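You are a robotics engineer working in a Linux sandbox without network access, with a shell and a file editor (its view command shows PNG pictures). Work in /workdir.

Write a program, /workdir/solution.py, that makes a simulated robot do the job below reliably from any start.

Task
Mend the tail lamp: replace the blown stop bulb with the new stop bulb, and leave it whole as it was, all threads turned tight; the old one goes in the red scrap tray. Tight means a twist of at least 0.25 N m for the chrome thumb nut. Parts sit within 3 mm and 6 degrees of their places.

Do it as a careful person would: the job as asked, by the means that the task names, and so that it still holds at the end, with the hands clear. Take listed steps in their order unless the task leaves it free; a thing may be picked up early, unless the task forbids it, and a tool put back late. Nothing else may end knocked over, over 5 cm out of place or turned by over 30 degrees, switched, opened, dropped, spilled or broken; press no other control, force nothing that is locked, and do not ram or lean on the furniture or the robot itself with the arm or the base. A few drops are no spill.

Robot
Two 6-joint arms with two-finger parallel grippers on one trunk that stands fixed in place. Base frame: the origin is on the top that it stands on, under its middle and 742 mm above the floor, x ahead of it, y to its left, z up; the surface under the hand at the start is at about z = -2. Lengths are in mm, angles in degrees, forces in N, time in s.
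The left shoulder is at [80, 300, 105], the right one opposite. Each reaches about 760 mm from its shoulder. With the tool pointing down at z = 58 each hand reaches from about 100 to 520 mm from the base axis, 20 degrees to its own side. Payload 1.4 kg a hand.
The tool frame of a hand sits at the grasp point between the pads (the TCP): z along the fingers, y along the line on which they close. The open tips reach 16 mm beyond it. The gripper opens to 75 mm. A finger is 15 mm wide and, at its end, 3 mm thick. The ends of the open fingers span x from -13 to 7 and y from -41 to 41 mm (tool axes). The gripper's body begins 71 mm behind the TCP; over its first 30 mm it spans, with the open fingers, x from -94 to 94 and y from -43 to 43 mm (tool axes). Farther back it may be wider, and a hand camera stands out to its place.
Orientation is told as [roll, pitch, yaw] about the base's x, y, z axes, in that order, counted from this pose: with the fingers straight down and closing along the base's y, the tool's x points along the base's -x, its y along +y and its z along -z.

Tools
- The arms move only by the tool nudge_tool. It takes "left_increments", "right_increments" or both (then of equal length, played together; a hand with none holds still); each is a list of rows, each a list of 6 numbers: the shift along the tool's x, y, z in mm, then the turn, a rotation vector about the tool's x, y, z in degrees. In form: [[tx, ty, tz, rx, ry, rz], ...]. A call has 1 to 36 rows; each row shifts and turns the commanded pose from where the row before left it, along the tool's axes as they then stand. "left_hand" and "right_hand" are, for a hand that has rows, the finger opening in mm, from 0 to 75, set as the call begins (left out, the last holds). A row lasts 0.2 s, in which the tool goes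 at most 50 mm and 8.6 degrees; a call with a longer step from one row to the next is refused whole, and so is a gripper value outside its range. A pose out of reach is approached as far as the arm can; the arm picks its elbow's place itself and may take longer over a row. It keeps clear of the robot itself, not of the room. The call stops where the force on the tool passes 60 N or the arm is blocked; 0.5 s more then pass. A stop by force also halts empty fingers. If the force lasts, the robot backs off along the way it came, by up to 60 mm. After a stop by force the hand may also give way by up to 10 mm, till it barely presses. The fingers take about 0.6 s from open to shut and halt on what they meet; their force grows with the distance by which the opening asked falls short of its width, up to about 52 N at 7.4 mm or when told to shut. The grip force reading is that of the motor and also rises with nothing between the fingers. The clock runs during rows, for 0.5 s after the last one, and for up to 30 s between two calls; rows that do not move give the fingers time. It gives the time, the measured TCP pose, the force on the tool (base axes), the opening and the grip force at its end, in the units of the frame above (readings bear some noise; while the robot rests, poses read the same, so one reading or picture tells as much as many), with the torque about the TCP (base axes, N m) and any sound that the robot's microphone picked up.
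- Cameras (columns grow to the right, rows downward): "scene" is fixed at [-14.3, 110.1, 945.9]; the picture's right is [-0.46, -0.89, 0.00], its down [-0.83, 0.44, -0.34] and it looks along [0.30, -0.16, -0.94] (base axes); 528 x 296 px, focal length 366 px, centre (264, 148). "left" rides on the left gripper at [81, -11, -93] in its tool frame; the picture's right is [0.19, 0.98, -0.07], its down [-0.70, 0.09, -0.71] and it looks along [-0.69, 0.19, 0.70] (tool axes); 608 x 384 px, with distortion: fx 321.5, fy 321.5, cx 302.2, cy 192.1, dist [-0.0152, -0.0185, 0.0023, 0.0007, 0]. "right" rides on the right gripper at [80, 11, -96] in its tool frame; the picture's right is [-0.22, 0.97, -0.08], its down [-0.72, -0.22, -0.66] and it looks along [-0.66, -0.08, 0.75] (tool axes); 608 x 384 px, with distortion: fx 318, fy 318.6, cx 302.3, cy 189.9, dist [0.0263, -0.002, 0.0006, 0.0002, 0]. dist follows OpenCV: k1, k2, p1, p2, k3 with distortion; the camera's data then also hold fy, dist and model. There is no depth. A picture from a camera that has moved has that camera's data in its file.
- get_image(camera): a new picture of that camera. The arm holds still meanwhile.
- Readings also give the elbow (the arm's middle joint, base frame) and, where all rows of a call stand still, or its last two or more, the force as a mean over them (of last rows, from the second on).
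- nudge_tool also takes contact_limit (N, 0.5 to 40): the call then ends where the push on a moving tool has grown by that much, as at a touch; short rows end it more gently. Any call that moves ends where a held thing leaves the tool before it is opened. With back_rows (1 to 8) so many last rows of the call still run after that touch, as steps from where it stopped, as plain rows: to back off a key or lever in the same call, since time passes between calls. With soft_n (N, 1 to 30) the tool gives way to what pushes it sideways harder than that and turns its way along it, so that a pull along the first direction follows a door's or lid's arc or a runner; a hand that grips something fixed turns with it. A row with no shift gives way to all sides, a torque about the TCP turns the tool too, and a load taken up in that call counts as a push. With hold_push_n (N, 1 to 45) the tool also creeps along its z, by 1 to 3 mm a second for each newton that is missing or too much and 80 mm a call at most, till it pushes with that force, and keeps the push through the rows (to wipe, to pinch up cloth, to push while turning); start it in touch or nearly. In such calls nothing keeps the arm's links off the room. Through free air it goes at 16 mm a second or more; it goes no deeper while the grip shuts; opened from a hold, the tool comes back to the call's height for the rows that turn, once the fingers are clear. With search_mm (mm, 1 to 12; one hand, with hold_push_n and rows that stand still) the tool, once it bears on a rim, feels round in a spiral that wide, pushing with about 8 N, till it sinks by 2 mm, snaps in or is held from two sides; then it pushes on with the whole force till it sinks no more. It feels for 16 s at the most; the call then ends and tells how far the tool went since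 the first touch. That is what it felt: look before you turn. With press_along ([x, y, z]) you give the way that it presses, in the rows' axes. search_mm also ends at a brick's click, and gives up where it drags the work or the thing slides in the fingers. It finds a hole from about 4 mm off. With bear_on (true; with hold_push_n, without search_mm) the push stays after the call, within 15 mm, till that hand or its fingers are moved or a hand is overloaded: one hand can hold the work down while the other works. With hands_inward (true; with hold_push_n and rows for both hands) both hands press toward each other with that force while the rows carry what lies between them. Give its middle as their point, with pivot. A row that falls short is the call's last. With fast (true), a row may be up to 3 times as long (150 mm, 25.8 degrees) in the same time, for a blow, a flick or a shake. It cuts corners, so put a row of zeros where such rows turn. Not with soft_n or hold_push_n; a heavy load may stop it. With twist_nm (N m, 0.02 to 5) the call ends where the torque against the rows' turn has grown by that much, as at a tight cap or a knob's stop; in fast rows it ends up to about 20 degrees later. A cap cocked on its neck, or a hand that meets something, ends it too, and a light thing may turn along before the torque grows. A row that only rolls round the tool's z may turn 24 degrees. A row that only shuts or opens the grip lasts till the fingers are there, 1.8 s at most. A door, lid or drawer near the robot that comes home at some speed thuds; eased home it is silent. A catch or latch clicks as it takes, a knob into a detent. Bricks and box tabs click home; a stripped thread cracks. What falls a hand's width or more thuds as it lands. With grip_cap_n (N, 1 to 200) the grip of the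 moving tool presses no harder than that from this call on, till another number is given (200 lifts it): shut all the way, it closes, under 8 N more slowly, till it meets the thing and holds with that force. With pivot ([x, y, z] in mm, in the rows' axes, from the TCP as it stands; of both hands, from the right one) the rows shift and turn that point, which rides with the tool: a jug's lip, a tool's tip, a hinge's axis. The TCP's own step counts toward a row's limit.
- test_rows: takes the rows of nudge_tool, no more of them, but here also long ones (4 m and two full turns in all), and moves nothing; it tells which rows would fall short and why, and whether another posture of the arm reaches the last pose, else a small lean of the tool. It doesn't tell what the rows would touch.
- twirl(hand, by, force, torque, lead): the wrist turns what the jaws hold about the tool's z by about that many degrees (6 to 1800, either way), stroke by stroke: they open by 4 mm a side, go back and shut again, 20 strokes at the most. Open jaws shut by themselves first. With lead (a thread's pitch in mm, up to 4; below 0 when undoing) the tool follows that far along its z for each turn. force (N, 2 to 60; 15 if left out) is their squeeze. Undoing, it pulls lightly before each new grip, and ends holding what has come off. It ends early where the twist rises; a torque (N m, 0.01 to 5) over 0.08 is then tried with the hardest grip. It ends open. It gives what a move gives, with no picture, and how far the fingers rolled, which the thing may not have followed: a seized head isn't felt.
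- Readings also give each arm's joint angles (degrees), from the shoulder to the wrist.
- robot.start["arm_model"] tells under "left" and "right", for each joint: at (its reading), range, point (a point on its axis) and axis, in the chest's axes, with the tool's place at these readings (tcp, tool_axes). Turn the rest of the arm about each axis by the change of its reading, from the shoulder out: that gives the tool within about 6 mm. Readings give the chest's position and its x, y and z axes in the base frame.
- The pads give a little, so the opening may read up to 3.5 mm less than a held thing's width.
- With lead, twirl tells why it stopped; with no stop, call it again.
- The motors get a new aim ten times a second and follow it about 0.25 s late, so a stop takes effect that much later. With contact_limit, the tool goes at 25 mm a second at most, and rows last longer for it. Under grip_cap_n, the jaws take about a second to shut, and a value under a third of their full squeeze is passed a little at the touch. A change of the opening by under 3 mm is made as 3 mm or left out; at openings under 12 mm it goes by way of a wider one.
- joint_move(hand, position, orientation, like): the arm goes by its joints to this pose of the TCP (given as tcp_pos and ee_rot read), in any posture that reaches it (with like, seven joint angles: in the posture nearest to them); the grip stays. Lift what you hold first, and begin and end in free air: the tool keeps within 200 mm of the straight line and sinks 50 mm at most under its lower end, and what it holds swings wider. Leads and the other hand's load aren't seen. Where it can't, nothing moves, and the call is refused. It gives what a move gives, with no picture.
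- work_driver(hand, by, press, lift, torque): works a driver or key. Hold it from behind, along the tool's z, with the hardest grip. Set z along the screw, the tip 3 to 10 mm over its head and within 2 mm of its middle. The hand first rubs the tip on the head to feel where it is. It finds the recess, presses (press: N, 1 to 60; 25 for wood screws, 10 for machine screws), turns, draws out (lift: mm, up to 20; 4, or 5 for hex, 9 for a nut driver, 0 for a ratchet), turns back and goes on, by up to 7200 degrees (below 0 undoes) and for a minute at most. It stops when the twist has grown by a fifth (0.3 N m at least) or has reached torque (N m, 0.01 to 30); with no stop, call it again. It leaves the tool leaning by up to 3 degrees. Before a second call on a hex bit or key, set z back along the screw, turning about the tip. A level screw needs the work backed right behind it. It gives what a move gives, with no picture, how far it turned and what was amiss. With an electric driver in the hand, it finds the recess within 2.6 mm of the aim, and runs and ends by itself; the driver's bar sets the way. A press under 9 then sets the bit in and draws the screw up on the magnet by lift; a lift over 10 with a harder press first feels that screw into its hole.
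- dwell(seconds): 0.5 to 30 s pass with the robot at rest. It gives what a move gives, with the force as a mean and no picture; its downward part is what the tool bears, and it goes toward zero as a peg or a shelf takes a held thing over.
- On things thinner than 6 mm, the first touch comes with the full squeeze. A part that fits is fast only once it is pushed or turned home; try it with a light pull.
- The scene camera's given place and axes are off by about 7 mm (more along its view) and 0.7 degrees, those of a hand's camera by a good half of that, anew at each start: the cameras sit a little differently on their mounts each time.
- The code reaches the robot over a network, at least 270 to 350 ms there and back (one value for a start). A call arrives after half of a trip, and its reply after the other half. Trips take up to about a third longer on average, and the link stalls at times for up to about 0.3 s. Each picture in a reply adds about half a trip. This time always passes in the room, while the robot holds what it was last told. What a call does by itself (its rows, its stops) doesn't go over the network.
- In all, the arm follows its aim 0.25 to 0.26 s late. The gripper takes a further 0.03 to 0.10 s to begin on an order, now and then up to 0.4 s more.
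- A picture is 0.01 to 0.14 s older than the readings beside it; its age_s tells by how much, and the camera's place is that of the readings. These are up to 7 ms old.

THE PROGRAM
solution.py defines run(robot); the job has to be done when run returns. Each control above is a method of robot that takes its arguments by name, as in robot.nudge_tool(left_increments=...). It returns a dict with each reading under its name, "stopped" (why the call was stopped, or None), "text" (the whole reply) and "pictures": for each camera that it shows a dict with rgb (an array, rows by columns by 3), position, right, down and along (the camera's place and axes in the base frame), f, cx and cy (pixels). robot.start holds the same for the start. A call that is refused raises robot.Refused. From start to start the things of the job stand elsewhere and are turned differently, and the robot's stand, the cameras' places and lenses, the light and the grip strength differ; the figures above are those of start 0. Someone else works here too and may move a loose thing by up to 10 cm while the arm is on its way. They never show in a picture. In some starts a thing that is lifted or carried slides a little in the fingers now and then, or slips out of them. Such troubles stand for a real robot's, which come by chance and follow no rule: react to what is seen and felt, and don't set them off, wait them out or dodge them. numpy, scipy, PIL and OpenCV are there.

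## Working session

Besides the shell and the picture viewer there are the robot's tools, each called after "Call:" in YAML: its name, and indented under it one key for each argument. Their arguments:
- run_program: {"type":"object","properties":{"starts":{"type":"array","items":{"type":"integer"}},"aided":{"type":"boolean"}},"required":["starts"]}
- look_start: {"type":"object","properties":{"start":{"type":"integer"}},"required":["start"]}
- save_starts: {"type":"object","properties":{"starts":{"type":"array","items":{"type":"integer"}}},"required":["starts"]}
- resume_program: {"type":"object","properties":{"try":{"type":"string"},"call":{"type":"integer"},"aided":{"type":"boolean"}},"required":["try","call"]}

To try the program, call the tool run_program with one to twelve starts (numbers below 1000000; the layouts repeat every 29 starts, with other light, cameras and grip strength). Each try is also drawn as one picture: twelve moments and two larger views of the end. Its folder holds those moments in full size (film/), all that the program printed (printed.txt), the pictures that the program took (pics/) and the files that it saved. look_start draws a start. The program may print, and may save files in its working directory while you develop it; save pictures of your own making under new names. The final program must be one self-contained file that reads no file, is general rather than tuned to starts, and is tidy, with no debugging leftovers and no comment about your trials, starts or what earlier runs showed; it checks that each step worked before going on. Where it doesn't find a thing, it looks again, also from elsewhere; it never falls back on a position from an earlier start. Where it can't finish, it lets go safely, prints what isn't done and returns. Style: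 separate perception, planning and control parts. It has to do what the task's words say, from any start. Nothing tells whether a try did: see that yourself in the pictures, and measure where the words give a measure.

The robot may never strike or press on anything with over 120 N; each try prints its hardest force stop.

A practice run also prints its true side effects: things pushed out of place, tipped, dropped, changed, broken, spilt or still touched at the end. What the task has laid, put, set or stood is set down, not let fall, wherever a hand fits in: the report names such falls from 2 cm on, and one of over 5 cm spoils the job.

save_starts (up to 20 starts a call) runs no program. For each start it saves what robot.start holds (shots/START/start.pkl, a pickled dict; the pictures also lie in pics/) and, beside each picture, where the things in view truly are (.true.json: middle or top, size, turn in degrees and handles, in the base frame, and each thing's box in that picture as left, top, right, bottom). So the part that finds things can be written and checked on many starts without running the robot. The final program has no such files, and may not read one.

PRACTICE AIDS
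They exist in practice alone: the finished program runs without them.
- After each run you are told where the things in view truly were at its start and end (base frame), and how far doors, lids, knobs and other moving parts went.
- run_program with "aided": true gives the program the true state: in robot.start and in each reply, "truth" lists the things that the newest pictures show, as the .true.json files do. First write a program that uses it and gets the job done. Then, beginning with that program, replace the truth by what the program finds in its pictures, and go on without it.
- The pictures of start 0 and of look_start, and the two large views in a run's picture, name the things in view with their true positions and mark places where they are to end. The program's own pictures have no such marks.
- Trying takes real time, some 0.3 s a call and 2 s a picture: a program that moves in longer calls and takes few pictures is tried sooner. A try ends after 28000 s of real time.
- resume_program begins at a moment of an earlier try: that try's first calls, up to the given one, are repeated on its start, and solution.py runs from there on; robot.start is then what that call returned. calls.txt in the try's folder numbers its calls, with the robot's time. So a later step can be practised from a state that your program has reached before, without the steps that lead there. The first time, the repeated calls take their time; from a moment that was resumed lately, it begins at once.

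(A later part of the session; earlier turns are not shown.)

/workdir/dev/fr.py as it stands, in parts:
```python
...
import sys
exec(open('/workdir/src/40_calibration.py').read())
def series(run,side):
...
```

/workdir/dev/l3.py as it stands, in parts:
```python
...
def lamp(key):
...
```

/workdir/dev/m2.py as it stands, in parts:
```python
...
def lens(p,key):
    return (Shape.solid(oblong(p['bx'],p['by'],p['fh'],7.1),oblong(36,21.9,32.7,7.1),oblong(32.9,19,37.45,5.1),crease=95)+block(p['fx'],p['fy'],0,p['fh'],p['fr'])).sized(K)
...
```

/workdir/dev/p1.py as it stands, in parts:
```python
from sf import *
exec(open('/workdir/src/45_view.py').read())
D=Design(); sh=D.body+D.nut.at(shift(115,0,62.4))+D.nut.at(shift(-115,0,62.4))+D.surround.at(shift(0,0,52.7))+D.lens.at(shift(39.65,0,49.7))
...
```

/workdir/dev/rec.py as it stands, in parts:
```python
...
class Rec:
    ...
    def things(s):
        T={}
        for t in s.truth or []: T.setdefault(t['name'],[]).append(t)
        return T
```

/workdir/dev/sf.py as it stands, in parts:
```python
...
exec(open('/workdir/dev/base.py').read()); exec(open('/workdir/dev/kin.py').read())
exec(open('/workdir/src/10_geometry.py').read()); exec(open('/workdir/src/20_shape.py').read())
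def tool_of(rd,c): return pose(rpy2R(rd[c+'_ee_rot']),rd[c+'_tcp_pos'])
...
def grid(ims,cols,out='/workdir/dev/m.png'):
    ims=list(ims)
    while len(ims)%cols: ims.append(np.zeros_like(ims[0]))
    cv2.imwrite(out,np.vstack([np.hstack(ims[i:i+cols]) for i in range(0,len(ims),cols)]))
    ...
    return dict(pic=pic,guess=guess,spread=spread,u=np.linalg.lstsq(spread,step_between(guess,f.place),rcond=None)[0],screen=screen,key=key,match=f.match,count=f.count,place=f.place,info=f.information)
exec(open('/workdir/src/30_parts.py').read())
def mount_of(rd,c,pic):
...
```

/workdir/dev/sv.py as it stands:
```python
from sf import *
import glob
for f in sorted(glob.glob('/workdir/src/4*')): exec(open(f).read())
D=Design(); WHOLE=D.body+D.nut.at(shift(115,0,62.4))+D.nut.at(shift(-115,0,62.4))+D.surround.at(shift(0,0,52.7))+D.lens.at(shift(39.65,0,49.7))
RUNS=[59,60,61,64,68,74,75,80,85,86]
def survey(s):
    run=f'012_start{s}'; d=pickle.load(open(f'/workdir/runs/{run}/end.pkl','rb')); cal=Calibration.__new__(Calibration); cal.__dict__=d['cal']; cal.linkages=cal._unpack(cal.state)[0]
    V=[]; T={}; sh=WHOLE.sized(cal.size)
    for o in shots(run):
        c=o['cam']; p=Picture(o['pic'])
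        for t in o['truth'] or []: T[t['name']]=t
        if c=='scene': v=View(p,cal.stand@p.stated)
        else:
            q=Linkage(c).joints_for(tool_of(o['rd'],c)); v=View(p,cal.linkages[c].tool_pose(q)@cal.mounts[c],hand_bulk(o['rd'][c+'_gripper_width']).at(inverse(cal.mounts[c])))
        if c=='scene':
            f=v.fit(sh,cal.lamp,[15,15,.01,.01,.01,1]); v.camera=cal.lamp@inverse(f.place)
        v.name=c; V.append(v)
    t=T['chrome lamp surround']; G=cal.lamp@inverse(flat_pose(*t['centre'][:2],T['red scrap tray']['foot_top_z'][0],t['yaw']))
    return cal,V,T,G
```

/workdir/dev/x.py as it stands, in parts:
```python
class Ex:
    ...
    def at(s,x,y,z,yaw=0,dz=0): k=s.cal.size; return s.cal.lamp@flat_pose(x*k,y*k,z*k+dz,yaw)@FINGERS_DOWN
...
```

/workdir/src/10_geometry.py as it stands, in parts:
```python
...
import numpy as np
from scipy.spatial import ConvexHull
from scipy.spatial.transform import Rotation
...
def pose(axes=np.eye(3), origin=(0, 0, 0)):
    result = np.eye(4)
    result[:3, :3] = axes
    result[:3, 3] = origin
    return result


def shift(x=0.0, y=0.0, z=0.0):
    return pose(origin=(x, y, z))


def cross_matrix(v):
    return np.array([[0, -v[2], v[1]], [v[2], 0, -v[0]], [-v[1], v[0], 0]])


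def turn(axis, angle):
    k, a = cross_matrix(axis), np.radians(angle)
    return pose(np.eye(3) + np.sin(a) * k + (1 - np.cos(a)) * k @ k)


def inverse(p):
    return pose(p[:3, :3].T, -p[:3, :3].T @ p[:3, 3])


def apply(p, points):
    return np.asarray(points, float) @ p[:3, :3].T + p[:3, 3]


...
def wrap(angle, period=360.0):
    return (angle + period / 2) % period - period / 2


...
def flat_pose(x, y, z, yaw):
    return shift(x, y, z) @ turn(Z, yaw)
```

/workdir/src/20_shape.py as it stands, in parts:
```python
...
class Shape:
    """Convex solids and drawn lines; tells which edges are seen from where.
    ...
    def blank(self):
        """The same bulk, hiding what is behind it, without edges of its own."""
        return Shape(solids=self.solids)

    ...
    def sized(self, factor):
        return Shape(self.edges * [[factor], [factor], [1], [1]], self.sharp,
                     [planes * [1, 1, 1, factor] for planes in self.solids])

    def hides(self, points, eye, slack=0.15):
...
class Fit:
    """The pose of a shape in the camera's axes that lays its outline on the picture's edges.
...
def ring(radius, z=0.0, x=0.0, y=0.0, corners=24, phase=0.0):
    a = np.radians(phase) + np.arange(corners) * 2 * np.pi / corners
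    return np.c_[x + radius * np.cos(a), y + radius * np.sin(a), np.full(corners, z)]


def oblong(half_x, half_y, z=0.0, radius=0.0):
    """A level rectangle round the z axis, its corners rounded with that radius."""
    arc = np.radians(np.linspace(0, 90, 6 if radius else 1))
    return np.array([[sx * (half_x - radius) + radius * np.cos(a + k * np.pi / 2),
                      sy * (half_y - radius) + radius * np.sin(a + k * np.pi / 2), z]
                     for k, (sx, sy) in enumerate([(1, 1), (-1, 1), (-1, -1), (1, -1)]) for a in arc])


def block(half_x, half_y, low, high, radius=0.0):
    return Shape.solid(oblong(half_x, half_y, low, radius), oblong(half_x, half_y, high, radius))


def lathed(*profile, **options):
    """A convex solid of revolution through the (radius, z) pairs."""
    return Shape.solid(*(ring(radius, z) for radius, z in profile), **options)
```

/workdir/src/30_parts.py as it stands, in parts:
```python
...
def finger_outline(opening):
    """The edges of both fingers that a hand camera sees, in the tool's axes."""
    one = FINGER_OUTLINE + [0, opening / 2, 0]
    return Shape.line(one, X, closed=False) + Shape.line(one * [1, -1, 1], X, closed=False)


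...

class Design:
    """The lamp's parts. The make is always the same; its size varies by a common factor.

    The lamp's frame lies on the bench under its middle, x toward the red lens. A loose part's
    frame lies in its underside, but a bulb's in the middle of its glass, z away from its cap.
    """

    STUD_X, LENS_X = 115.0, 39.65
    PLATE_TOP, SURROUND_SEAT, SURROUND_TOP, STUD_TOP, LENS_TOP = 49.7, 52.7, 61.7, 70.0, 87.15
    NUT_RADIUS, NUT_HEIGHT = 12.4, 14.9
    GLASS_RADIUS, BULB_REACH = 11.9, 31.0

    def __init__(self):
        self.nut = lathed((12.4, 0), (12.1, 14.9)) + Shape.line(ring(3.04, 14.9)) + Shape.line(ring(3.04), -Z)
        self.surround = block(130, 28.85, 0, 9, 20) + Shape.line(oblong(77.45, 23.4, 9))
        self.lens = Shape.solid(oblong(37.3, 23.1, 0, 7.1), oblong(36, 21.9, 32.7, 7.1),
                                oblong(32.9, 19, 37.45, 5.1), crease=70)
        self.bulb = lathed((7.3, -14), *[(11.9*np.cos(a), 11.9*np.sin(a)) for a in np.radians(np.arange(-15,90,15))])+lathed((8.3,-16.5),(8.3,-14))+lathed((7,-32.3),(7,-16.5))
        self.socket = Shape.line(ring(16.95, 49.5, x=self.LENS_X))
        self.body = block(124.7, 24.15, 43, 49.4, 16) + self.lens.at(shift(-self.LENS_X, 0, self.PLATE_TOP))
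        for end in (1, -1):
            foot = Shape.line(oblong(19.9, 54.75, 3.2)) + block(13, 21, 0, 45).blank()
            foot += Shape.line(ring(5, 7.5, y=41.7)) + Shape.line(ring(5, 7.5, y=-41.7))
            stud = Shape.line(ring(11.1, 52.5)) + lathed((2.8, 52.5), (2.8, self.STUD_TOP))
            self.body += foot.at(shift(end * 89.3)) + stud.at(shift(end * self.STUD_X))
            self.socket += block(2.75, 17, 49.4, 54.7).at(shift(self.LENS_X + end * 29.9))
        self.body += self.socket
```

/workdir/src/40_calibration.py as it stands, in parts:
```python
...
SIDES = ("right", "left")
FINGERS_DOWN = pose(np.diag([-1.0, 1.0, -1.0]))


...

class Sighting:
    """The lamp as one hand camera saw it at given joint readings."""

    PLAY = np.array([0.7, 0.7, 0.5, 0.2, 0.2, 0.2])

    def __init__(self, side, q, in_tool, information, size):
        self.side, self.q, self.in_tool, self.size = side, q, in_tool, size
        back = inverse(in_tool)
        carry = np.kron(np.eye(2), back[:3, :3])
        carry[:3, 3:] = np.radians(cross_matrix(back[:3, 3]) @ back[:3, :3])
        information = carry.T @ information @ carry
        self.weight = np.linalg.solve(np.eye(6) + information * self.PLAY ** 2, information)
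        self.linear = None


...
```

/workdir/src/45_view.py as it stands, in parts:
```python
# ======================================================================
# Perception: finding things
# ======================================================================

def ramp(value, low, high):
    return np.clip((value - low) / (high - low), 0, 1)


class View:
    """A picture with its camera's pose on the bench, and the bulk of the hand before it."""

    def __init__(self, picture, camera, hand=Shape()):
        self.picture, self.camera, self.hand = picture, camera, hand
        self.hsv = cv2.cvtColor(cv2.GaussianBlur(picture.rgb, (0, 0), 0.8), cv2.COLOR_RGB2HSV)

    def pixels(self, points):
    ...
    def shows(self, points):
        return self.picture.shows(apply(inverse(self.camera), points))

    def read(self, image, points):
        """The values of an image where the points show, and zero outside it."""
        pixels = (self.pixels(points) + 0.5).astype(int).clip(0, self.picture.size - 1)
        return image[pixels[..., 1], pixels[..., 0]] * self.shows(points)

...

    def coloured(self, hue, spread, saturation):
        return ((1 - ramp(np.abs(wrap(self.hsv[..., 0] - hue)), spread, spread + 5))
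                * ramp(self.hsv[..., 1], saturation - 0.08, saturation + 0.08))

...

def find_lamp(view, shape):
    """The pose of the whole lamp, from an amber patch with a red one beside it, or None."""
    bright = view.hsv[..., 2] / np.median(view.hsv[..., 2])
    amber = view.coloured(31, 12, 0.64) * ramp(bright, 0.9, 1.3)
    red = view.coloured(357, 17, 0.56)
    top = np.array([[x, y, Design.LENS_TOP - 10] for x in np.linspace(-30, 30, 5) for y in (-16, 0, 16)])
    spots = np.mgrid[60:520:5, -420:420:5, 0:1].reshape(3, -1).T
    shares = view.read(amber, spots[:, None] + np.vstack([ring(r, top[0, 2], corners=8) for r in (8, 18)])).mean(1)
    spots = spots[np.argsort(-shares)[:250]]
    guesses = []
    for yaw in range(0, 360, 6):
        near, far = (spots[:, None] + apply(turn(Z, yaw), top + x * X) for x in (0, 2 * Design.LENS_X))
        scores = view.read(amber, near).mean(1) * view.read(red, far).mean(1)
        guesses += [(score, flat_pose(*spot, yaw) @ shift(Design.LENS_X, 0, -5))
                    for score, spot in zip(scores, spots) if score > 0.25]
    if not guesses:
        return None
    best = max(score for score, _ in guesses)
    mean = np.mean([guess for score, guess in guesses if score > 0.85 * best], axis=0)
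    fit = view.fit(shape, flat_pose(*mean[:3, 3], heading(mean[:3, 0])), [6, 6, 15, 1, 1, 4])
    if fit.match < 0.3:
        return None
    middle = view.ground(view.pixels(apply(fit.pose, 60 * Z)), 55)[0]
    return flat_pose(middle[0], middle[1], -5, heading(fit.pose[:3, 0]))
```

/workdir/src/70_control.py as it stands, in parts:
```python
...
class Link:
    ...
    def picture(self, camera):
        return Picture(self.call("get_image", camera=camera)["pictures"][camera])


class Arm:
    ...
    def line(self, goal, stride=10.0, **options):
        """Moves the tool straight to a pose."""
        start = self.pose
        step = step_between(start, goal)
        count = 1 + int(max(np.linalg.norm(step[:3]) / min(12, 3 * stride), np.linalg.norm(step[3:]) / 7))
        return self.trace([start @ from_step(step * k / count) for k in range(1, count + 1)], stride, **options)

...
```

```bash
cd /workdir && mkdir -p old && cp -r src old/src1
python3 - <<'E'
p='src/30_parts.py'; s=open(p).read()
s=s[:s.index("class Design")]
s='''# ======================================================================
# Perception: what the things look like. The lamp's make is always the same, but its
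# size varies, so all its measures are multiplied by one factor that is found by sight.
# ======================================================================

FINGERS_DOWN = pose(np.diag([-1.0, 1.0, -1.0]))
'''+s+'''def lattice(xs, ys, zs):
    return np.array(list(itertools.product(xs, ys, zs)), float)


class Housing:
    """What is bolted to the bench. Its frame lies on the bench under its middle, x toward the red lens."""

    STUD_X, SOCKET_X, PLATE_TOP, STUD_TOP = 115.0, 39.65, 49.5, 70.0

    def __init__(self, size):
        shape = block(124.7, 24.15, 43, self.PLATE_TOP, 16) + Shape.line(ring(16.95, self.PLATE_TOP, self.SOCKET_X))
        boxes = [[(-125, -24, 0), (125, 24, self.PLATE_TOP)]]
        for end in (1, -1):
            foot = Shape.line(oblong(19.9, 54.75, 3.2)) + block(13, 21, 0, 45).blank()
            foot += Shape.line(ring(5, 7.5, y=41.7)) + Shape.line(ring(5, 7.5, y=-41.7))
            stud = Shape.line(ring(11.1, 52.5)) + lathed((2.8, 52.5), (2.8, self.STUD_TOP))
            rib = block(2.75, 17, self.PLATE_TOP, 54.7)
            for piece, x, half_x, half_y, top in ((foot, end * 89.3, 20, 55, 4),
                                                  (stud, end * self.STUD_X, 3, 3, self.STUD_TOP),
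                                                  (rib, self.SOCKET_X + end * 29.9, 3, 17, 55)):
                shape += piece.at(shift(x))
                boxes.append([(x - half_x, -half_y, 0), (x + half_x, half_y, top)])
        self.shape, self.boxes = shape.sized(size), np.array(boxes) * size


class Part:
    """A loose thing. Its frame lies in the middle of its underside.

    BOX holds it. INSIDE are points within it, and AROUND points beside which the bench shows.
    It looks alike in WAYS turns about z, and is searched for in steps of YAW_STEP.
    The fingers take it across WIDTH with the force SQUEEZE, GRIP_HEIGHT above its underside,
    after opening by ROOM more. RISE above its seat, it is clear of the lamp.
    """

    WAYS, YAW_STEP, HUE, ROOM = 2, 6, None, 16.0

    def __init__(self, name, size, seat=None):
        self.name, self.size, self.seat = name, size, seat
        self.shape = self.outline().sized(size)
        self.box, self.inside, self.around = (size * np.array(v) for v in (self.BOX, self.INSIDE, self.AROUND))
        self.pose, self.seated, self.in_hand = seat, seat is not None, None

    @property
    def width(self):
        return self.WIDTH * self.size

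    @property
    def opening(self):
        return min(self.width + self.ROOM, 75.0)

    def bulk(self, margin=0.0):
        return Shape.solid(lattice(*(self.box + [[-margin], [margin]]).T)).blank()

    def lying(self):
        """Its pose at rest on the point of the bench under it."""
        return np.eye(4)

    def settings(self):
        """Poses in which it can be let go on a point of the bench, each with a cost."""
        return [(self.lying(), 0.0)]

    def alike(self, place):
        return [place @ turn(Z, 360 * k / self.WAYS) for k in range(self.WAYS)]

    def grasps(self):
        """Poses of the tool in its frame, each with a cost and whether it can be seated so."""
        return [(shift(z=self.GRIP_HEIGHT) @ FINGERS_DOWN, 0.0, True)]


class Nut(Part):
    BOX = (-12.4, -12.4, 0), (12.4, 12.4, 14.9)
    INSIDE = np.vstack([[0, 0, 8], ring(8.5, 14.9, corners=10), ring(6, 6, corners=6)])
    AROUND = ring(24, 7.5, corners=16)
    WAYS, YAW_STEP = 12, 360
    WIDTH, SQUEEZE, GRIP_HEIGHT, ROOM, RISE = 24.8, 30.0, 19.0, 14.0, 30.0

    def outline(self):
        return lathed((12.4, 0), (12.1, 14.9)) + Shape.line(ring(3.04, 14.9)) + Shape.line(ring(3.04), -Z)


class Surround(Part):
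    BOX = (-130, -28.85, 0), (130, 28.85, 9)
    INSIDE = np.vstack([lattice([100, 86, 120, -86, -100, -120], [0, -17, 17], [9]),
                        lattice([-60, -20, 20, 60], [-26, 26], [5])])
    AROUND = np.vstack([lattice([-65, -40, 0, 40, 65], [-10, 10], [5]), lattice([-143, 143], [-12, 12], [5]),
                        lattice([-110, -60, 0, 60, 110], [-41, 41], [5])])
    YAW_STEP = 3
    WIDTH, SQUEEZE, GRIP_HEIGHT, RISE = 57.7, 40.0, 17.0, 44.0

    def outline(self):
        holes = [Shape.line(ring(3.6, 9, end * Housing.STUD_X)) for end in (1, -1)]
        return sum(holes, block(130, 28.85, 0, 9, 20) + Shape.line(oblong(77.45, 23.4, 9)))


class RedLens(Part):
    BOX = (-38.6, -24.5, 0), (38.6, 24.5, 37.45)
    INSIDE = lattice([0, -29, 29], [0, -16, 16], [18, 4, 33])
    AROUND = np.vstack([lattice([-62, 62], [-15, 0, 15], [18]), lattice([-28, -10, 10, 28], [-48, 48], [18])])
    HUE = 0, 20, 0.5
    WIDTH, SQUEEZE, GRIP_HEIGHT, ROOM, RISE = 45.0, 20.0, 26.0, 20.0, 42.0

    def outline(self):
        dome = Shape.solid(oblong(36.5, 23.35, 0, 7.1), oblong(36, 21.9, 32.7, 7.1), oblong(32.9, 19, 37.45, 5.1),
                           crease=100)
        return dome + Shape.line(oblong(38.6, 25.9, 0.7, 2.7))


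class AmberLens(RedLens):
    HUE = 31, 12, 0.6


class Bulb(Part):
    """Its frame lies in the middle of its glass, z away from its cap."""

    GLASS, CAP, LENGTH, LYING_TILT = 11.9, 7.37, 31.5, 81.0
    BOX = (-10, -10, -LENGTH), (10, 10, 10)
    INSIDE = np.vstack([lattice([0], [0, -6, 6], [0, -6, 6]), lattice([0], [-3, 3], [-15, -19, -23, -26, -28])])
    AROUND = np.vstack([lattice([0], [-22, 22], [-8, 3]), lattice([0], [-16, 16], [-30, -21, 16]),
                        lattice([0], [-6, 6], [-42, 22])])
    WAYS, YAW_STEP = 24, 10
    WIDTH, SQUEEZE, ROOM, RISE = 23.8, 24.0, 13.0, 32.0

    def outline(self):
        angles = np.radians(np.arange(-30, 90, 15))
        glass = lathed((7.25, -13.9), *zip(self.GLASS * np.cos(angles), self.GLASS * np.sin(angles)), crease=89)
        return glass + lathed((9.5, -11.3), (9.5, -14.4)) + lathed((self.CAP, -14.4), (self.CAP, -self.LENGTH))

    def lying(self):
        return shift(z=self.GLASS * self.size) @ turn(Y, self.LYING_TILT)

    def settings(self):
        leaning = [(shift(z=self.size * (self.LENGTH * np.cos(a) + self.CAP * np.sin(a))) @ turn(Y, np.degrees(a)),
                    8 - 4 * a) for a in np.radians([45, 32, 20])]
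        return super().settings() + leaning

    def alike(self, place):
        return super().alike(place) if place[2, 2] > 0.98 else [place]

    def grasps(self):
        """From above, or slanting so that a lying bulb can be stood up, or askew to get at it in a corner."""
        grasps = [(turn(Z, flip) @ shift(z=5.5) @ FINGERS_DOWN, 0.0, True) for flip in (0, 180)]
        for slant, roll, skew, flip in itertools.product((48, 53, 58, 68, 81, 96, 111), (0, 15, -15), (0, 20, -20),
                                                         (0, 180)):
            grasp = turn(Z, roll) @ turn(Y, -slant) @ turn(Z, flip + skew) @ shift(z=7 + abs(roll) / 6)
            seats = slant < 60 and not (roll or skew or flip)
            cost = abs(slant - 53) / 20 if seats else abs(slant - 81) / 30 + abs(roll) / 5 + abs(skew) / 10
            grasps.append((grasp @ FINGERS_DOWN, cost, seats))
        return grasps


class Tray(Part):
    FLOOR = 4.0
    BOX = (-58, -48, 0), (58, 48, 26)
    INSIDE = lattice([0, -42, -21, 21, 42], [0, -33, 33], [20])
    AROUND = np.vstack([lattice([-76, 76], [-25, 0, 25], [12]), lattice([-36, -12, 12, 36], [-65, 65], [12])])
    HUE = 0, 18, 0.3

    def outline(self):
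        return Shape()


def lamp_parts(lamp, size):
    """The parts of the whole lamp in their seats, by name."""
    seats = {"red-side nut": (Nut, Housing.STUD_X, 61.7), "amber-side nut": (Nut, -Housing.STUD_X, 61.7),
             "surround": (Surround, 0, 52.7), "blown bulb": (Bulb, Housing.SOCKET_X, 65.5),
             "red lens": (RedLens, Housing.SOCKET_X, 49.6), "amber lens": (AmberLens, -Housing.SOCKET_X, 49.6)}
    return {name: kind(name, size, lamp @ shift(x * size, 0, z * size)) for name, (kind, x, z) in seats.items()}


def whole_lamp(size):
    return sum((part.shape.at(part.seat) for part in lamp_parts(np.eye(4), size).values()), Housing(size).shape)


'''
open(p,'w').write(s)
p='src/40_calibration.py'; s=open(p).read(); s=s.replace('FINGERS_DOWN = pose(np.diag([-1.0, 1.0, -1.0]))\n',''); open(p,'w').write(s)
p='src/10_geometry.py'; s=open(p).read(); s=s.replace("from scipy.spatial import","from scipy import ndimage\nfrom scipy.spatial import",1)
s+='''def raised(p, height):
    return shift(z=height) @ p


def distance(a, b):
    """How far two poses are apart, seen from above."""
    return np.linalg.norm(a[:2, 3] - b[:2, 3])


def ramp(value, low, high):
    return np.clip((value - low) / (high - low), 0, 1)


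def spread_about(frame, sigmas):
    """The spread of a thing's pose if it may shift and turn so much in a frame given in its own axes."""
    carry = np.kron(np.eye(2), frame[:3, :3])
    carry[:3, 3:] = np.radians(cross_matrix(frame[:3, 3]) @ frame[:3, :3])
    return carry * sigmas


'''
open(p,'w').write(s)
p='src/40_calibration.py'; s=open(p).read()
s=s.replace('''        back = inverse(in_tool)
        carry = np.kron(np.eye(2), back[:3, :3])
        carry[:3, 3:] = np.radians(cross_matrix(back[:3, 3]) @ back[:3, :3])
''','''        carry = spread_about(inverse(in_tool), np.ones(6))
''')
s=s.replace('''class Sighting:''','''def camera_mount(picture, tool, opening):
    """A hand camera's pose in the tool's axes, from where it sees the fingers."""
    stated = inverse(tool) @ picture.stated
    spread = spread_about(stated, [2.4, 2.4, 5, 0.25, 0.25, 0.25])
    return inverse(Fit(picture, finger_outline(opening), inverse(stated), spread).place)


class Sighting:''')
open(p,'w').write(s)
p='src/45_view.py'; s=open(p).read()
s=s.replace('''    def __init__(self, picture, camera, hand=Shape()):
        self.picture, self.camera, self.hand = picture, camera, hand
        self.hsv = cv2.cvtColor(cv2.GaussianBlur(picture.rgb, (0, 0), 0.8), cv2.COLOR_RGB2HSV)
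''','''    def __init__(self, name, picture, camera, hand=Shape()):
        self.name, self.picture, self.camera, self.hand = name, picture, camera, hand
        self.hsv = cv2.cvtColor(cv2.GaussianBlur(picture.rgb, (0, 0), 0.8), cv2.COLOR_RGB2HSV)
        reach = 3 if name == "scene" else 5
        even = cv2.medianBlur(picture.rgb, reach)
        self.tint = -np.diff(np.log(cv2.GaussianBlur(even, (0, 0), reach / 5) + 4), axis=2)
''')
s=s.replace('''    def coloured(self''','''    def uncovered(self, things, step=4):
        """An image that is zero where the hand or these things show, and one elsewhere."""
        pixels = np.stack(np.meshgrid(*(np.arange(step / 2 - 0.5, n, step) for n in self.picture.size)), -1)
        hidden = (self.hand.at(self.camera) + things).hides(self.ground(pixels.reshape(-1, 2)), self.camera[:3, 3])
        free = cv2.erode(1 - hidden.reshape(pixels.shape[:2]).astype(np.float32), np.ones((3, 3)))
        return cv2.resize(free, tuple(self.picture.size))

    def coloured(self''')
s=s.replace("def find_lamp(view, shape):","def find_lamp(view):").replace("fit = view.fit(shape, flat_pose(*mean","fit = view.fit(whole_lamp(1.0), flat_pose(*mean")
s=s.replace("top = np.array([[x, y, Design.LENS_TOP - 10] for x in np.linspace(-30, 30, 5) for y in (-16, 0, 16)])","top = lattice(np.linspace(-30, 30, 5), (-16, 0, 16), [Housing.PLATE_TOP + 28])")
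s=s.replace("np.mgrid[60:520:5, -420:420:5, 0:1].reshape(3, -1).T","lattice(range(60, 520, 5), range(-420, 420, 5), [0])").replace("Design.LENS_X","Housing.SOCKET_X")
s+='''class BenchColour:
    """The tint of the bare bench in one camera."""

    def __init__(self, views, things):
        points = lattice(range(80, 360, 8), range(-480, 480, 8), [0])
        tints = np.vstack([np.stack([view.read(view.tint[..., k], points) for k in (0, 1)], 1)
                           [view.read(view.uncovered(things), points) > 0.99] for view in views])
        self.mean, self.weight = np.median(tints, axis=0), np.eye(2) / 0.04 ** 2
        for _ in range(4):
            usual = tints[self._oddness(tints) < 2.6]
            self.mean = usual.mean(0)
            values, axes = np.linalg.eigh(np.cov(usual.T))
            self.weight = axes / (values + np.square([0.005, 0.025])) @ axes.T

    def _oddness(self, tints):
        return np.sqrt(((tints - self.mean) @ self.weight * (tints - self.mean)).sum(-1))

    def bare(self, view):
        """An image that is one where the bare bench shows."""
        return 1 - ramp(self._oddness(view.tint), 2.7, 4.3)


class Search:
    """Looks for one part on the bench in one view, by its colour and its figure against the bench."""

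    def __init__(self, view, part, ground, others):
        """ground is the image of what it may lie on, others the bulk of the other things."""
        self.view, self.part, self.others = view, part, others
        self.valid = view.uncovered(others)
        colour = view.coloured(*part.HUE) if part.HUE else 1 - view.coloured(355, 12, 0.55)
        self.like, self.ground = self.valid * colour * (1 - ground), self.valid * ground

    def scores(self, place, offsets=np.zeros((1, 3))):
        """From 0 to 1: how well it would match at that pose, moved by each of the offsets."""
        inside, around = (offsets[:, None] + apply(place, points) for points in (self.part.inside, self.part.around))
        like, seen = (self.view.read(image, inside).mean(1) for image in (self.like, self.valid))
        ground, rim = (self.view.read(image, around).mean(1) for image in (self.ground, self.valid))
        return (like / (seen + 0.02) * (ground + 0.02) / (rim + 0.04)) ** 2 * ramp(seen, 0.15, 0.35)

    def candidates(self, middle, radius, height=0.0):
        """Rough poses within radius of a point, the best first, each with its score."""
        part, rest = self.part, raised(self.part.lying(), height)
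        spots = np.mgrid[-radius:radius:3.0, -radius:radius:3.0, 0:1].reshape(3, -1).T
        spots = spots[np.linalg.norm(spots, axis=1) < radius] + [middle[0], middle[1], 0]
        spots = spots[self.view.read(self.like, spots + apply(rest, part.inside[0]) * Z) > 0.6]
        if np.ptp(part.box[:, 0]) < 30:
            spots = spots[self.view.read(self.valid - self.ground, spots[:, None] + ring(30, 10)).mean(1) < 0.5]
        spots = spots[np.random.default_rng(0).permutation(len(spots))[:900]]
        rests = [turn(Z, yaw) @ rest for yaw in range(0, 360, part.YAW_STEP)]
        offsets = np.array([spots - apply(place, part.inside[0]) * (X + Y) for place in rests])
        scores = np.array([self.scores(place, some) for place, some in zip(rests, offsets)])
        found = []
        while len(found) < 3 and scores.max(initial=0) > 0.3:
            best = np.unravel_index(scores.argmax(), scores.shape)
            near = np.linalg.norm(offsets - offsets[best], axis=2) < 40
            yaws = wrap((np.arange(len(rests)) - best[0]) * part.YAW_STEP)[:, None] + 0 * scores
            top = near & (np.abs(yaws) < 35) & (scores > 0.93 * scores[best])
            found.append((flat_pose(*offsets[top].mean(0), yaws[top].mean()) @ rests[best[0]], scores[best]))
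            scores[near] = 0
        return found

    def confirm(self, guess):
        """Its exact pose near a guess, or None if it isn't there."""
        if len(self.part.shape.edges):
            level = inverse(pose(guess[:3, :3]))
            fit = self.view.fit(self.part.shape, guess, spread_about(level, [3, 3, 1.2, 0.1, 0.1, 4]), self.others)
            if fit.match < 0.3:
                return None
            guess = fit.pose
        return guess if self.scores(guess)[0] > 0.45 else None

    def find(self, middle, radius, height=0.0):
        poses = (self.confirm(guess) for guess, _ in self.candidates(middle, radius, height))
        return next((place for place in poses if place is not None), None)


class Clutter:
    """How high unknown things stand on the bench, carved out by the rays that reach the bare bench."""

    CELL, CORNER, CELLS = 10.0, np.array([0.0, -720, 0]), (70, 145, 32)
    UNSEEN_HEIGHT, LEAFLET_SLOPE = 60.0, 1.4

    def __init__(self, views, colours, known):
        """known is the bulk of the things that are kept track of one by one."""
        self.points = self.CORNER + self.CELL * np.moveaxis(np.indices(self.CELLS), 0, -1)
        free, blocked = np.zeros((2, *self.CELLS))
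        for view in views:
            bare = cv2.blur(colours[view.name].bare(view), (3, 3))
            verdicts = view.read(view.uncovered(known) * (2 * bare - 1), self.points)
            free, blocked = free + (verdicts > 0.7), blocked + (verdicts < -0.5) * (0.5 if view.name == "scene" else 1)
        solid = (np.cumsum(free, axis=2) == 0) & (blocked > 0)
        self.heights = (solid * (self.points[..., 2] + self.CELL)).max(2)
        self.bare = free[..., 0] > 0
        self.heights[~self.bare & (blocked[..., 0] < 2)] = self.UNSEEN_HEIGHT
        self.leaflet = self._lean_leaflet()
        floor = self.points[:, :, 0].reshape(-1, 3)
        covered = known.hides(floor + Z, 1e5 * Z).reshape(self.CELLS[:2])
        beside = ndimage.binary_dilation(covered, iterations=6) & (blocked[..., 0] < 2)
        self.heights[beside | ndimage.binary_dilation(covered, iterations=1)] = 0
        self.field = self.CELL * (ndimage.distance_transform_edt(self.points[..., 2] >= self.heights[..., None]) - 0.5)
        self.elbow_room = self.CELL * ndimage.distance_transform_edt(self.bare)

    def _lean_leaflet(self):
        """Takes the longest straight foot of anything tall for that of the leaflet, which leans away.

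        Lowers the heights behind it to its slope, and returns its bulk.
        """
        floor = self.points[:, :, 0]
        foot = floor[ndimage.binary_dilation(self.bare) & ~self.bare & (np.linalg.norm(floor, axis=2) < 620)
                     & ndimage.binary_dilation(self.heights > 200, iterations=2)]
        lines = [(np.abs((foot - point) @ turn(Z, yaw)[:3, 0]) < 7, yaw)
                 for yaw in range(-70, 71, 2) for point in foot[::3] if point @ turn(Z, yaw)[:3, 0] > 200]
        on_line, yaw = max(lines, key=lambda line: line[0].sum(), default=(np.zeros(0), 0))
        if on_line.sum() < 15:
            return Shape()
        frame = flat_pose(*foot[on_line].mean(0), yaw)
        left, right = np.percentile(apply(inverse(frame), foot[on_line])[:, 1], [2, 98])
        behind, along, _ = np.moveaxis(apply(inverse(frame), floor), -1, 0)
        covered = (along > left - 60) & (along < right + 60) & (behind > -5)
        self.heights[covered] = np.minimum(self.heights, self.LEAFLET_SLOPE * behind + 10)[covered]
        return Shape.solid(lattice([0, 200], [left, right], [0]), lattice([200], [left, right], [280])).at(frame).blank()

    def _look_up(self, table, points):
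        where = np.moveaxis((points - self.CORNER) / self.CELL, -1, 0)[:table.ndim]
        return ndimage.map_coordinates(table, where, order=1, mode="nearest")

    def distance(self, points):
        return self._look_up(self.field, points)

    def room(self, points):
        """How far the bench was seen bare all round the points."""
        return self._look_up(self.elbow_room, points)


'''
open(p,'w').write(s)
p='dev/sv.py'; s=open(p).read()
s=s.replace(s[s.index("D=Design()"):s.index("RUNS=")],"").replace("WHOLE.sized(cal.size)","whole_lamp(cal.size)").replace("View(p,","View(c,p,")
open(p,'w').write(s)
E
cat > dev/p3.py <<'E'
from sv import *
import time,sys
ims=[]
for s in RUNS:
    cal,V,T,G=survey(s); V=[v for i,v in enumerate(V) if i not in (1,2,4,5,6,11,12,13)]; k=cal.size; t0=time.time()
    P=lamp_parts(cal.lamp,k); H=Housing(k)
    known=sum([Shape.solid(lattice(*b.T)).blank().at(cal.lamp) for b in H.boxes]+[p.bulk().at(p.pose) for p in P.values()],Shape())
    col={c:BenchColour([v for v in V if v.name==c],known) for c in ('scene','left','right')}; print(s,end=' ')
    for part,n in ((Tray('t',1.0),'red scrap tray'),(Bulb('b',k),'new stop bulb')):
        C=[(p,sc) for v in V for p,sc in Search(v,part,col[v.name].bare(v),known).candidates((200,0),620)]
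        tr=apply(G,T[n]['centre']); print(n[-4:],[(int(np.linalg.norm(p[:2,3]-tr[:2])),round(float(sc),2)) for p,sc in C],end=' ')
        if C: best=max(C,key=lambda c:c[1]+sum(sc for p,sc in C if distance(p,c[0])<25))[0]; known=known+part.bulk(4).at(best)
    t1=time.time(); M=Clutter(V,col,known); print(round(t1-t0),round(time.time()-t1))
    im=cv2.applyColorMap((M.heights/320*255).astype(np.uint8),cv2.COLORMAP_JET); im[M.heights==0]=128; im[M.bare]=255
    im=cv2.resize(im,None,fx=2.7,fy=2.7,interpolation=cv2.INTER_NEAREST)
    for n,t in T.items():
        if 'centre' in t: c=(apply(G,t['centre'])-M.CORNER+5)*.27; cv2.circle(im,(int(c[1]),int(c[0])),2,(0,0,0),-1)
    ims.append(im[::-1,::-1])
grid(ims,3)
E
cd dev; python3 p3.py
```

```text
59 tray [(26, 0.34), (25, 0.35), (5, 0.89), (32, 0.4), (41, 0.38), (5, 0.92), (36, 0.39), (4, 0.91), (28, 0.5), (801, 0.52)] bulb [(16, 0.82), (492, 0.68), (342, 0.65), (17, 0.8), (320, 0.68), (372, 0.55), (8, 0.92), (348, 0.79), (336, 0.65), (9, 0.92), (356, 0.9), (196, 0.46), (243, 0.36), (265, 0.38), (400, 0.31), (345, 0.9), (314, 0.55), (337, 0.41), (226, 0.88), (5, 0.84), (359, 0.63), (356, 0.89), (771, 0.66), (744, 0.46), (637, 0.43), (699, 0.39), (723, 0.35)] 14 2
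60 tray [(4, 0.92), (35, 0.31), (4, 0.92), (861, 0.43), (831, 0.36), (9, 0.92), (36, 0.37), (9, 0.9), (43, 0.36), (40, 0.35), (866, 0.34), (863, 0.33)] bulb [(9, 0.91), (566, 0.68), (514, 0.61), (8, 0.9), (507, 0.68), (519, 0.67), (241, 0.87), (684, 0.62), (324, 0.59), (700, 0.69), (21, 0.65), (596, 0.54), (13, 0.87), (240, 0.87), (544, 0.75), (14, 0.84), (280, 0.39), (17, 0.85), (472, 0.48), (422, 0.45), (20, 0.9), (328, 0.88), (78, 0.54), (702, 0.72), (722, 0.57), (236, 0.39), (755, 0.75), (727, 0.55), (717, 0.55)] 14 2
61 tray [(889, 0.6), (8, 0.58), (893, 0.67), (29, 0.39), (870, 0.68), (880, 0.34), (11, 0.92), (31, 0.39), (47, 0.31), (866, 0.33), (860, 0.78)] bulb [(10, 0.86), (133, 0.61), (90, 0.61), (11, 0.85), (132, 0.6), (89, 0.59), (22, 0.92), (105, 0.87), (27, 0.66), (335, 0.88), (59, 0.56), (357, 0.55), (615, 0.72), (306, 0.42), (501, 0.39), (503, 0.39), (714, 0.38), (595, 0.38), (11, 0.92), (293, 0.88), (714, 0.58), (377, 0.66), (386, 0.58), (344, 0.52), (9, 0.92), (146, 0.46), (99, 0.4), (377, 0.51), (427, 0.44), (321, 0.4)] 11 2
64 tray [(3, 0.76), (6, 0.32), (10, 0.89), (28, 0.32), (46, 0.3), (6, 0.9), (39, 0.35), (757, 0.53), (39, 0.33), (722, 0.45)] bulb [(15, 0.92), (347, 0.68), (557, 0.64), (15, 0.92), (451, 0.91), (367, 0.79), (20, 0.92), (16, 0.58), (289, 0.45), (15, 0.92), (314, 0.84), (20, 0.67), (305, 0.34), (138, 0.31), (356, 0.31), (462, 0.32), (10, 0.92), (237, 0.87), (60, 0.58), (13, 0.92), (303, 0.9), (337, 0.75), (19, 0.92), (370, 0.49), (111, 0.49), (438, 0.48), (370, 0.43), (393, 0.39)] 13 2
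68 tray [(4, 0.92), (3, 0.92), (37, 0.37), (6, 0.92), (32, 0.36), (35, 0.33), (12, 0.89), (34, 0.56), (45, 0.3), (5, 0.91), (26, 0.38), (28, 0.83), (79, 0.47), (46, 0.31), (26, 0.85), (69, 0.49), (33, 0.32)] bulb [(304, 0.8), (440, 0.8), (386, 0.68), (503, 0.68), (430, 0.66), (11, 0.61), (429, 0.6), (333, 0.42), (154, 0.41), (344, 0.8), (376, 0.66), (307, 0.56), (237, 0.39), (345, 0.31), (339, 0.73), (344, 0.41), (488, 0.36), (279, 0.61), (143, 0.41), (457, 0.4), (294, 0.86), (275, 0.39), (177, 0.4), (409, 0.39), (365, 0.37), (363, 0.39), (413, 0.39), (406, 0.39)] 13 2
74 tray [(7, 0.91), (34, 0.4), (8, 0.91), (8, 0.48), (21, 0.37), (3, 0.92), (28, 0.46), (4, 0.92), (29, 0.47), (24, 0.87), (36, 0.34), (58, 0.32)] bulb [(8, 0.92), (644, 0.68), (218, 0.53), (8, 0.91), (668, 0.76), (124, 0.68), (191, 0.57), (516, 0.5), (540, 0.45), (5, 0.92), (178, 0.87), (154, 0.65), (544, 0.39), (842, 0.33), (555, 0.72), (624, 0.69), (539, 0.69), (111, 0.48), (245, 0.41), (305, 0.4), (8, 0.81), (353, 0.53), (629, 0.53), (6, 0.92), (189, 0.67), (138, 0.62), (11, 0.86), (466, 0.45), (168, 0.39)] 11 1
75 tray [(2, 0.92), (35, 0.45), (3, 0.92), (36, 0.45), (21, 0.88), (15, 0.82), (28, 0.33), (4, 0.91), (43, 0.46), (4, 0.89), (32, 0.4), (42, 0.39), (35, 0.6), (73, 0.47), (47, 0.4), (771, 0.32)] bulb [(14, 0.92), (377, 0.73), (300, 0.68), (9, 0.91), (321, 0.74), (364, 0.61), (459, 0.66), (461, 0.52), (275, 0.41), (269, 0.9), (348, 0.72), (364, 0.63), (343, 0.73), (357, 0.69), (299, 0.39), (670, 0.66), (486, 0.36), (12, 0.92), (101, 0.44), (566, 0.41), (218, 0.91), (262, 0.86), (195, 0.63), (11, 0.92), (213, 0.56), (442, 0.48), (204, 0.88), (237, 0.56), (352, 0.34)] 11 2
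80 tray [(3, 0.85), (39, 0.36), (10, 0.79), (48, 0.3), (9, 0.92), (33, 0.41), (12, 0.89), (41, 0.56), (13, 0.45), (4, 0.91), (29, 0.4), (53, 0.37)] bulb [(9, 0.92), (826, 0.8), (556, 0.66), (12, 0.92), (843, 0.8), (559, 0.63), (302, 0.52), (330, 0.51), (321, 0.42), (290, 0.69), (452, 0.53), (299, 0.52), (982, 0.59), (959, 0.56), (506, 0.39), (989, 0.36), (904, 0.36), (982, 0.31), (919, 0.78), (272, 0.67), (643, 0.57), (211, 0.58), (330, 0.57), (516, 0.45), (18, 0.92), (16, 0.53), (2, 0.92), (374, 0.87), (213, 0.56)] 10 1
85 tray [(8, 0.85), (39, 0.46), (14, 0.89), (852, 0.56)] bulb [(6, 0.77), (345, 0.76), (395, 0.68), (368, 0.68), (12, 0.59), (403, 0.57), (104, 0.85), (395, 0.63), (66, 0.55), (202, 0.8), (62, 0.44), (115, 0.39), (303, 0.71), (562, 0.34), (430, 0.7), (484, 0.41), (402, 0.39), (241, 0.9), (16, 0.77), (398, 0.64), (135, 0.89), (77, 0.88), (14, 0.84), (13, 0.89), (559, 0.41), (135, 0.39), (418, 0.85), (550, 0.51), (513, 0.42)] 9 1
86 tray [(16, 0.58), (56, 0.33), (9, 0.6), (16, 0.48), (3, 0.58), (29, 0.49), (53, 0.31), (4, 0.58), (23, 0.58), (869, 0.62)] bulb [(148, 0.91), (14, 0.88), (592, 0.56), (148, 0.91), (12, 0.81), (491, 0.56), (14, 0.92), (537, 0.71), (229, 0.43), (10, 0.92), (467, 0.61), (271, 0.56), (6, 0.74), (124, 0.5), (217, 0.48), (206, 0.91), (181, 0.9), (24, 0.73), (551, 0.56), (515, 0.4), (302, 0.39), (397, 0.84), (556, 0.48), (446, 0.4)] 11 2
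```

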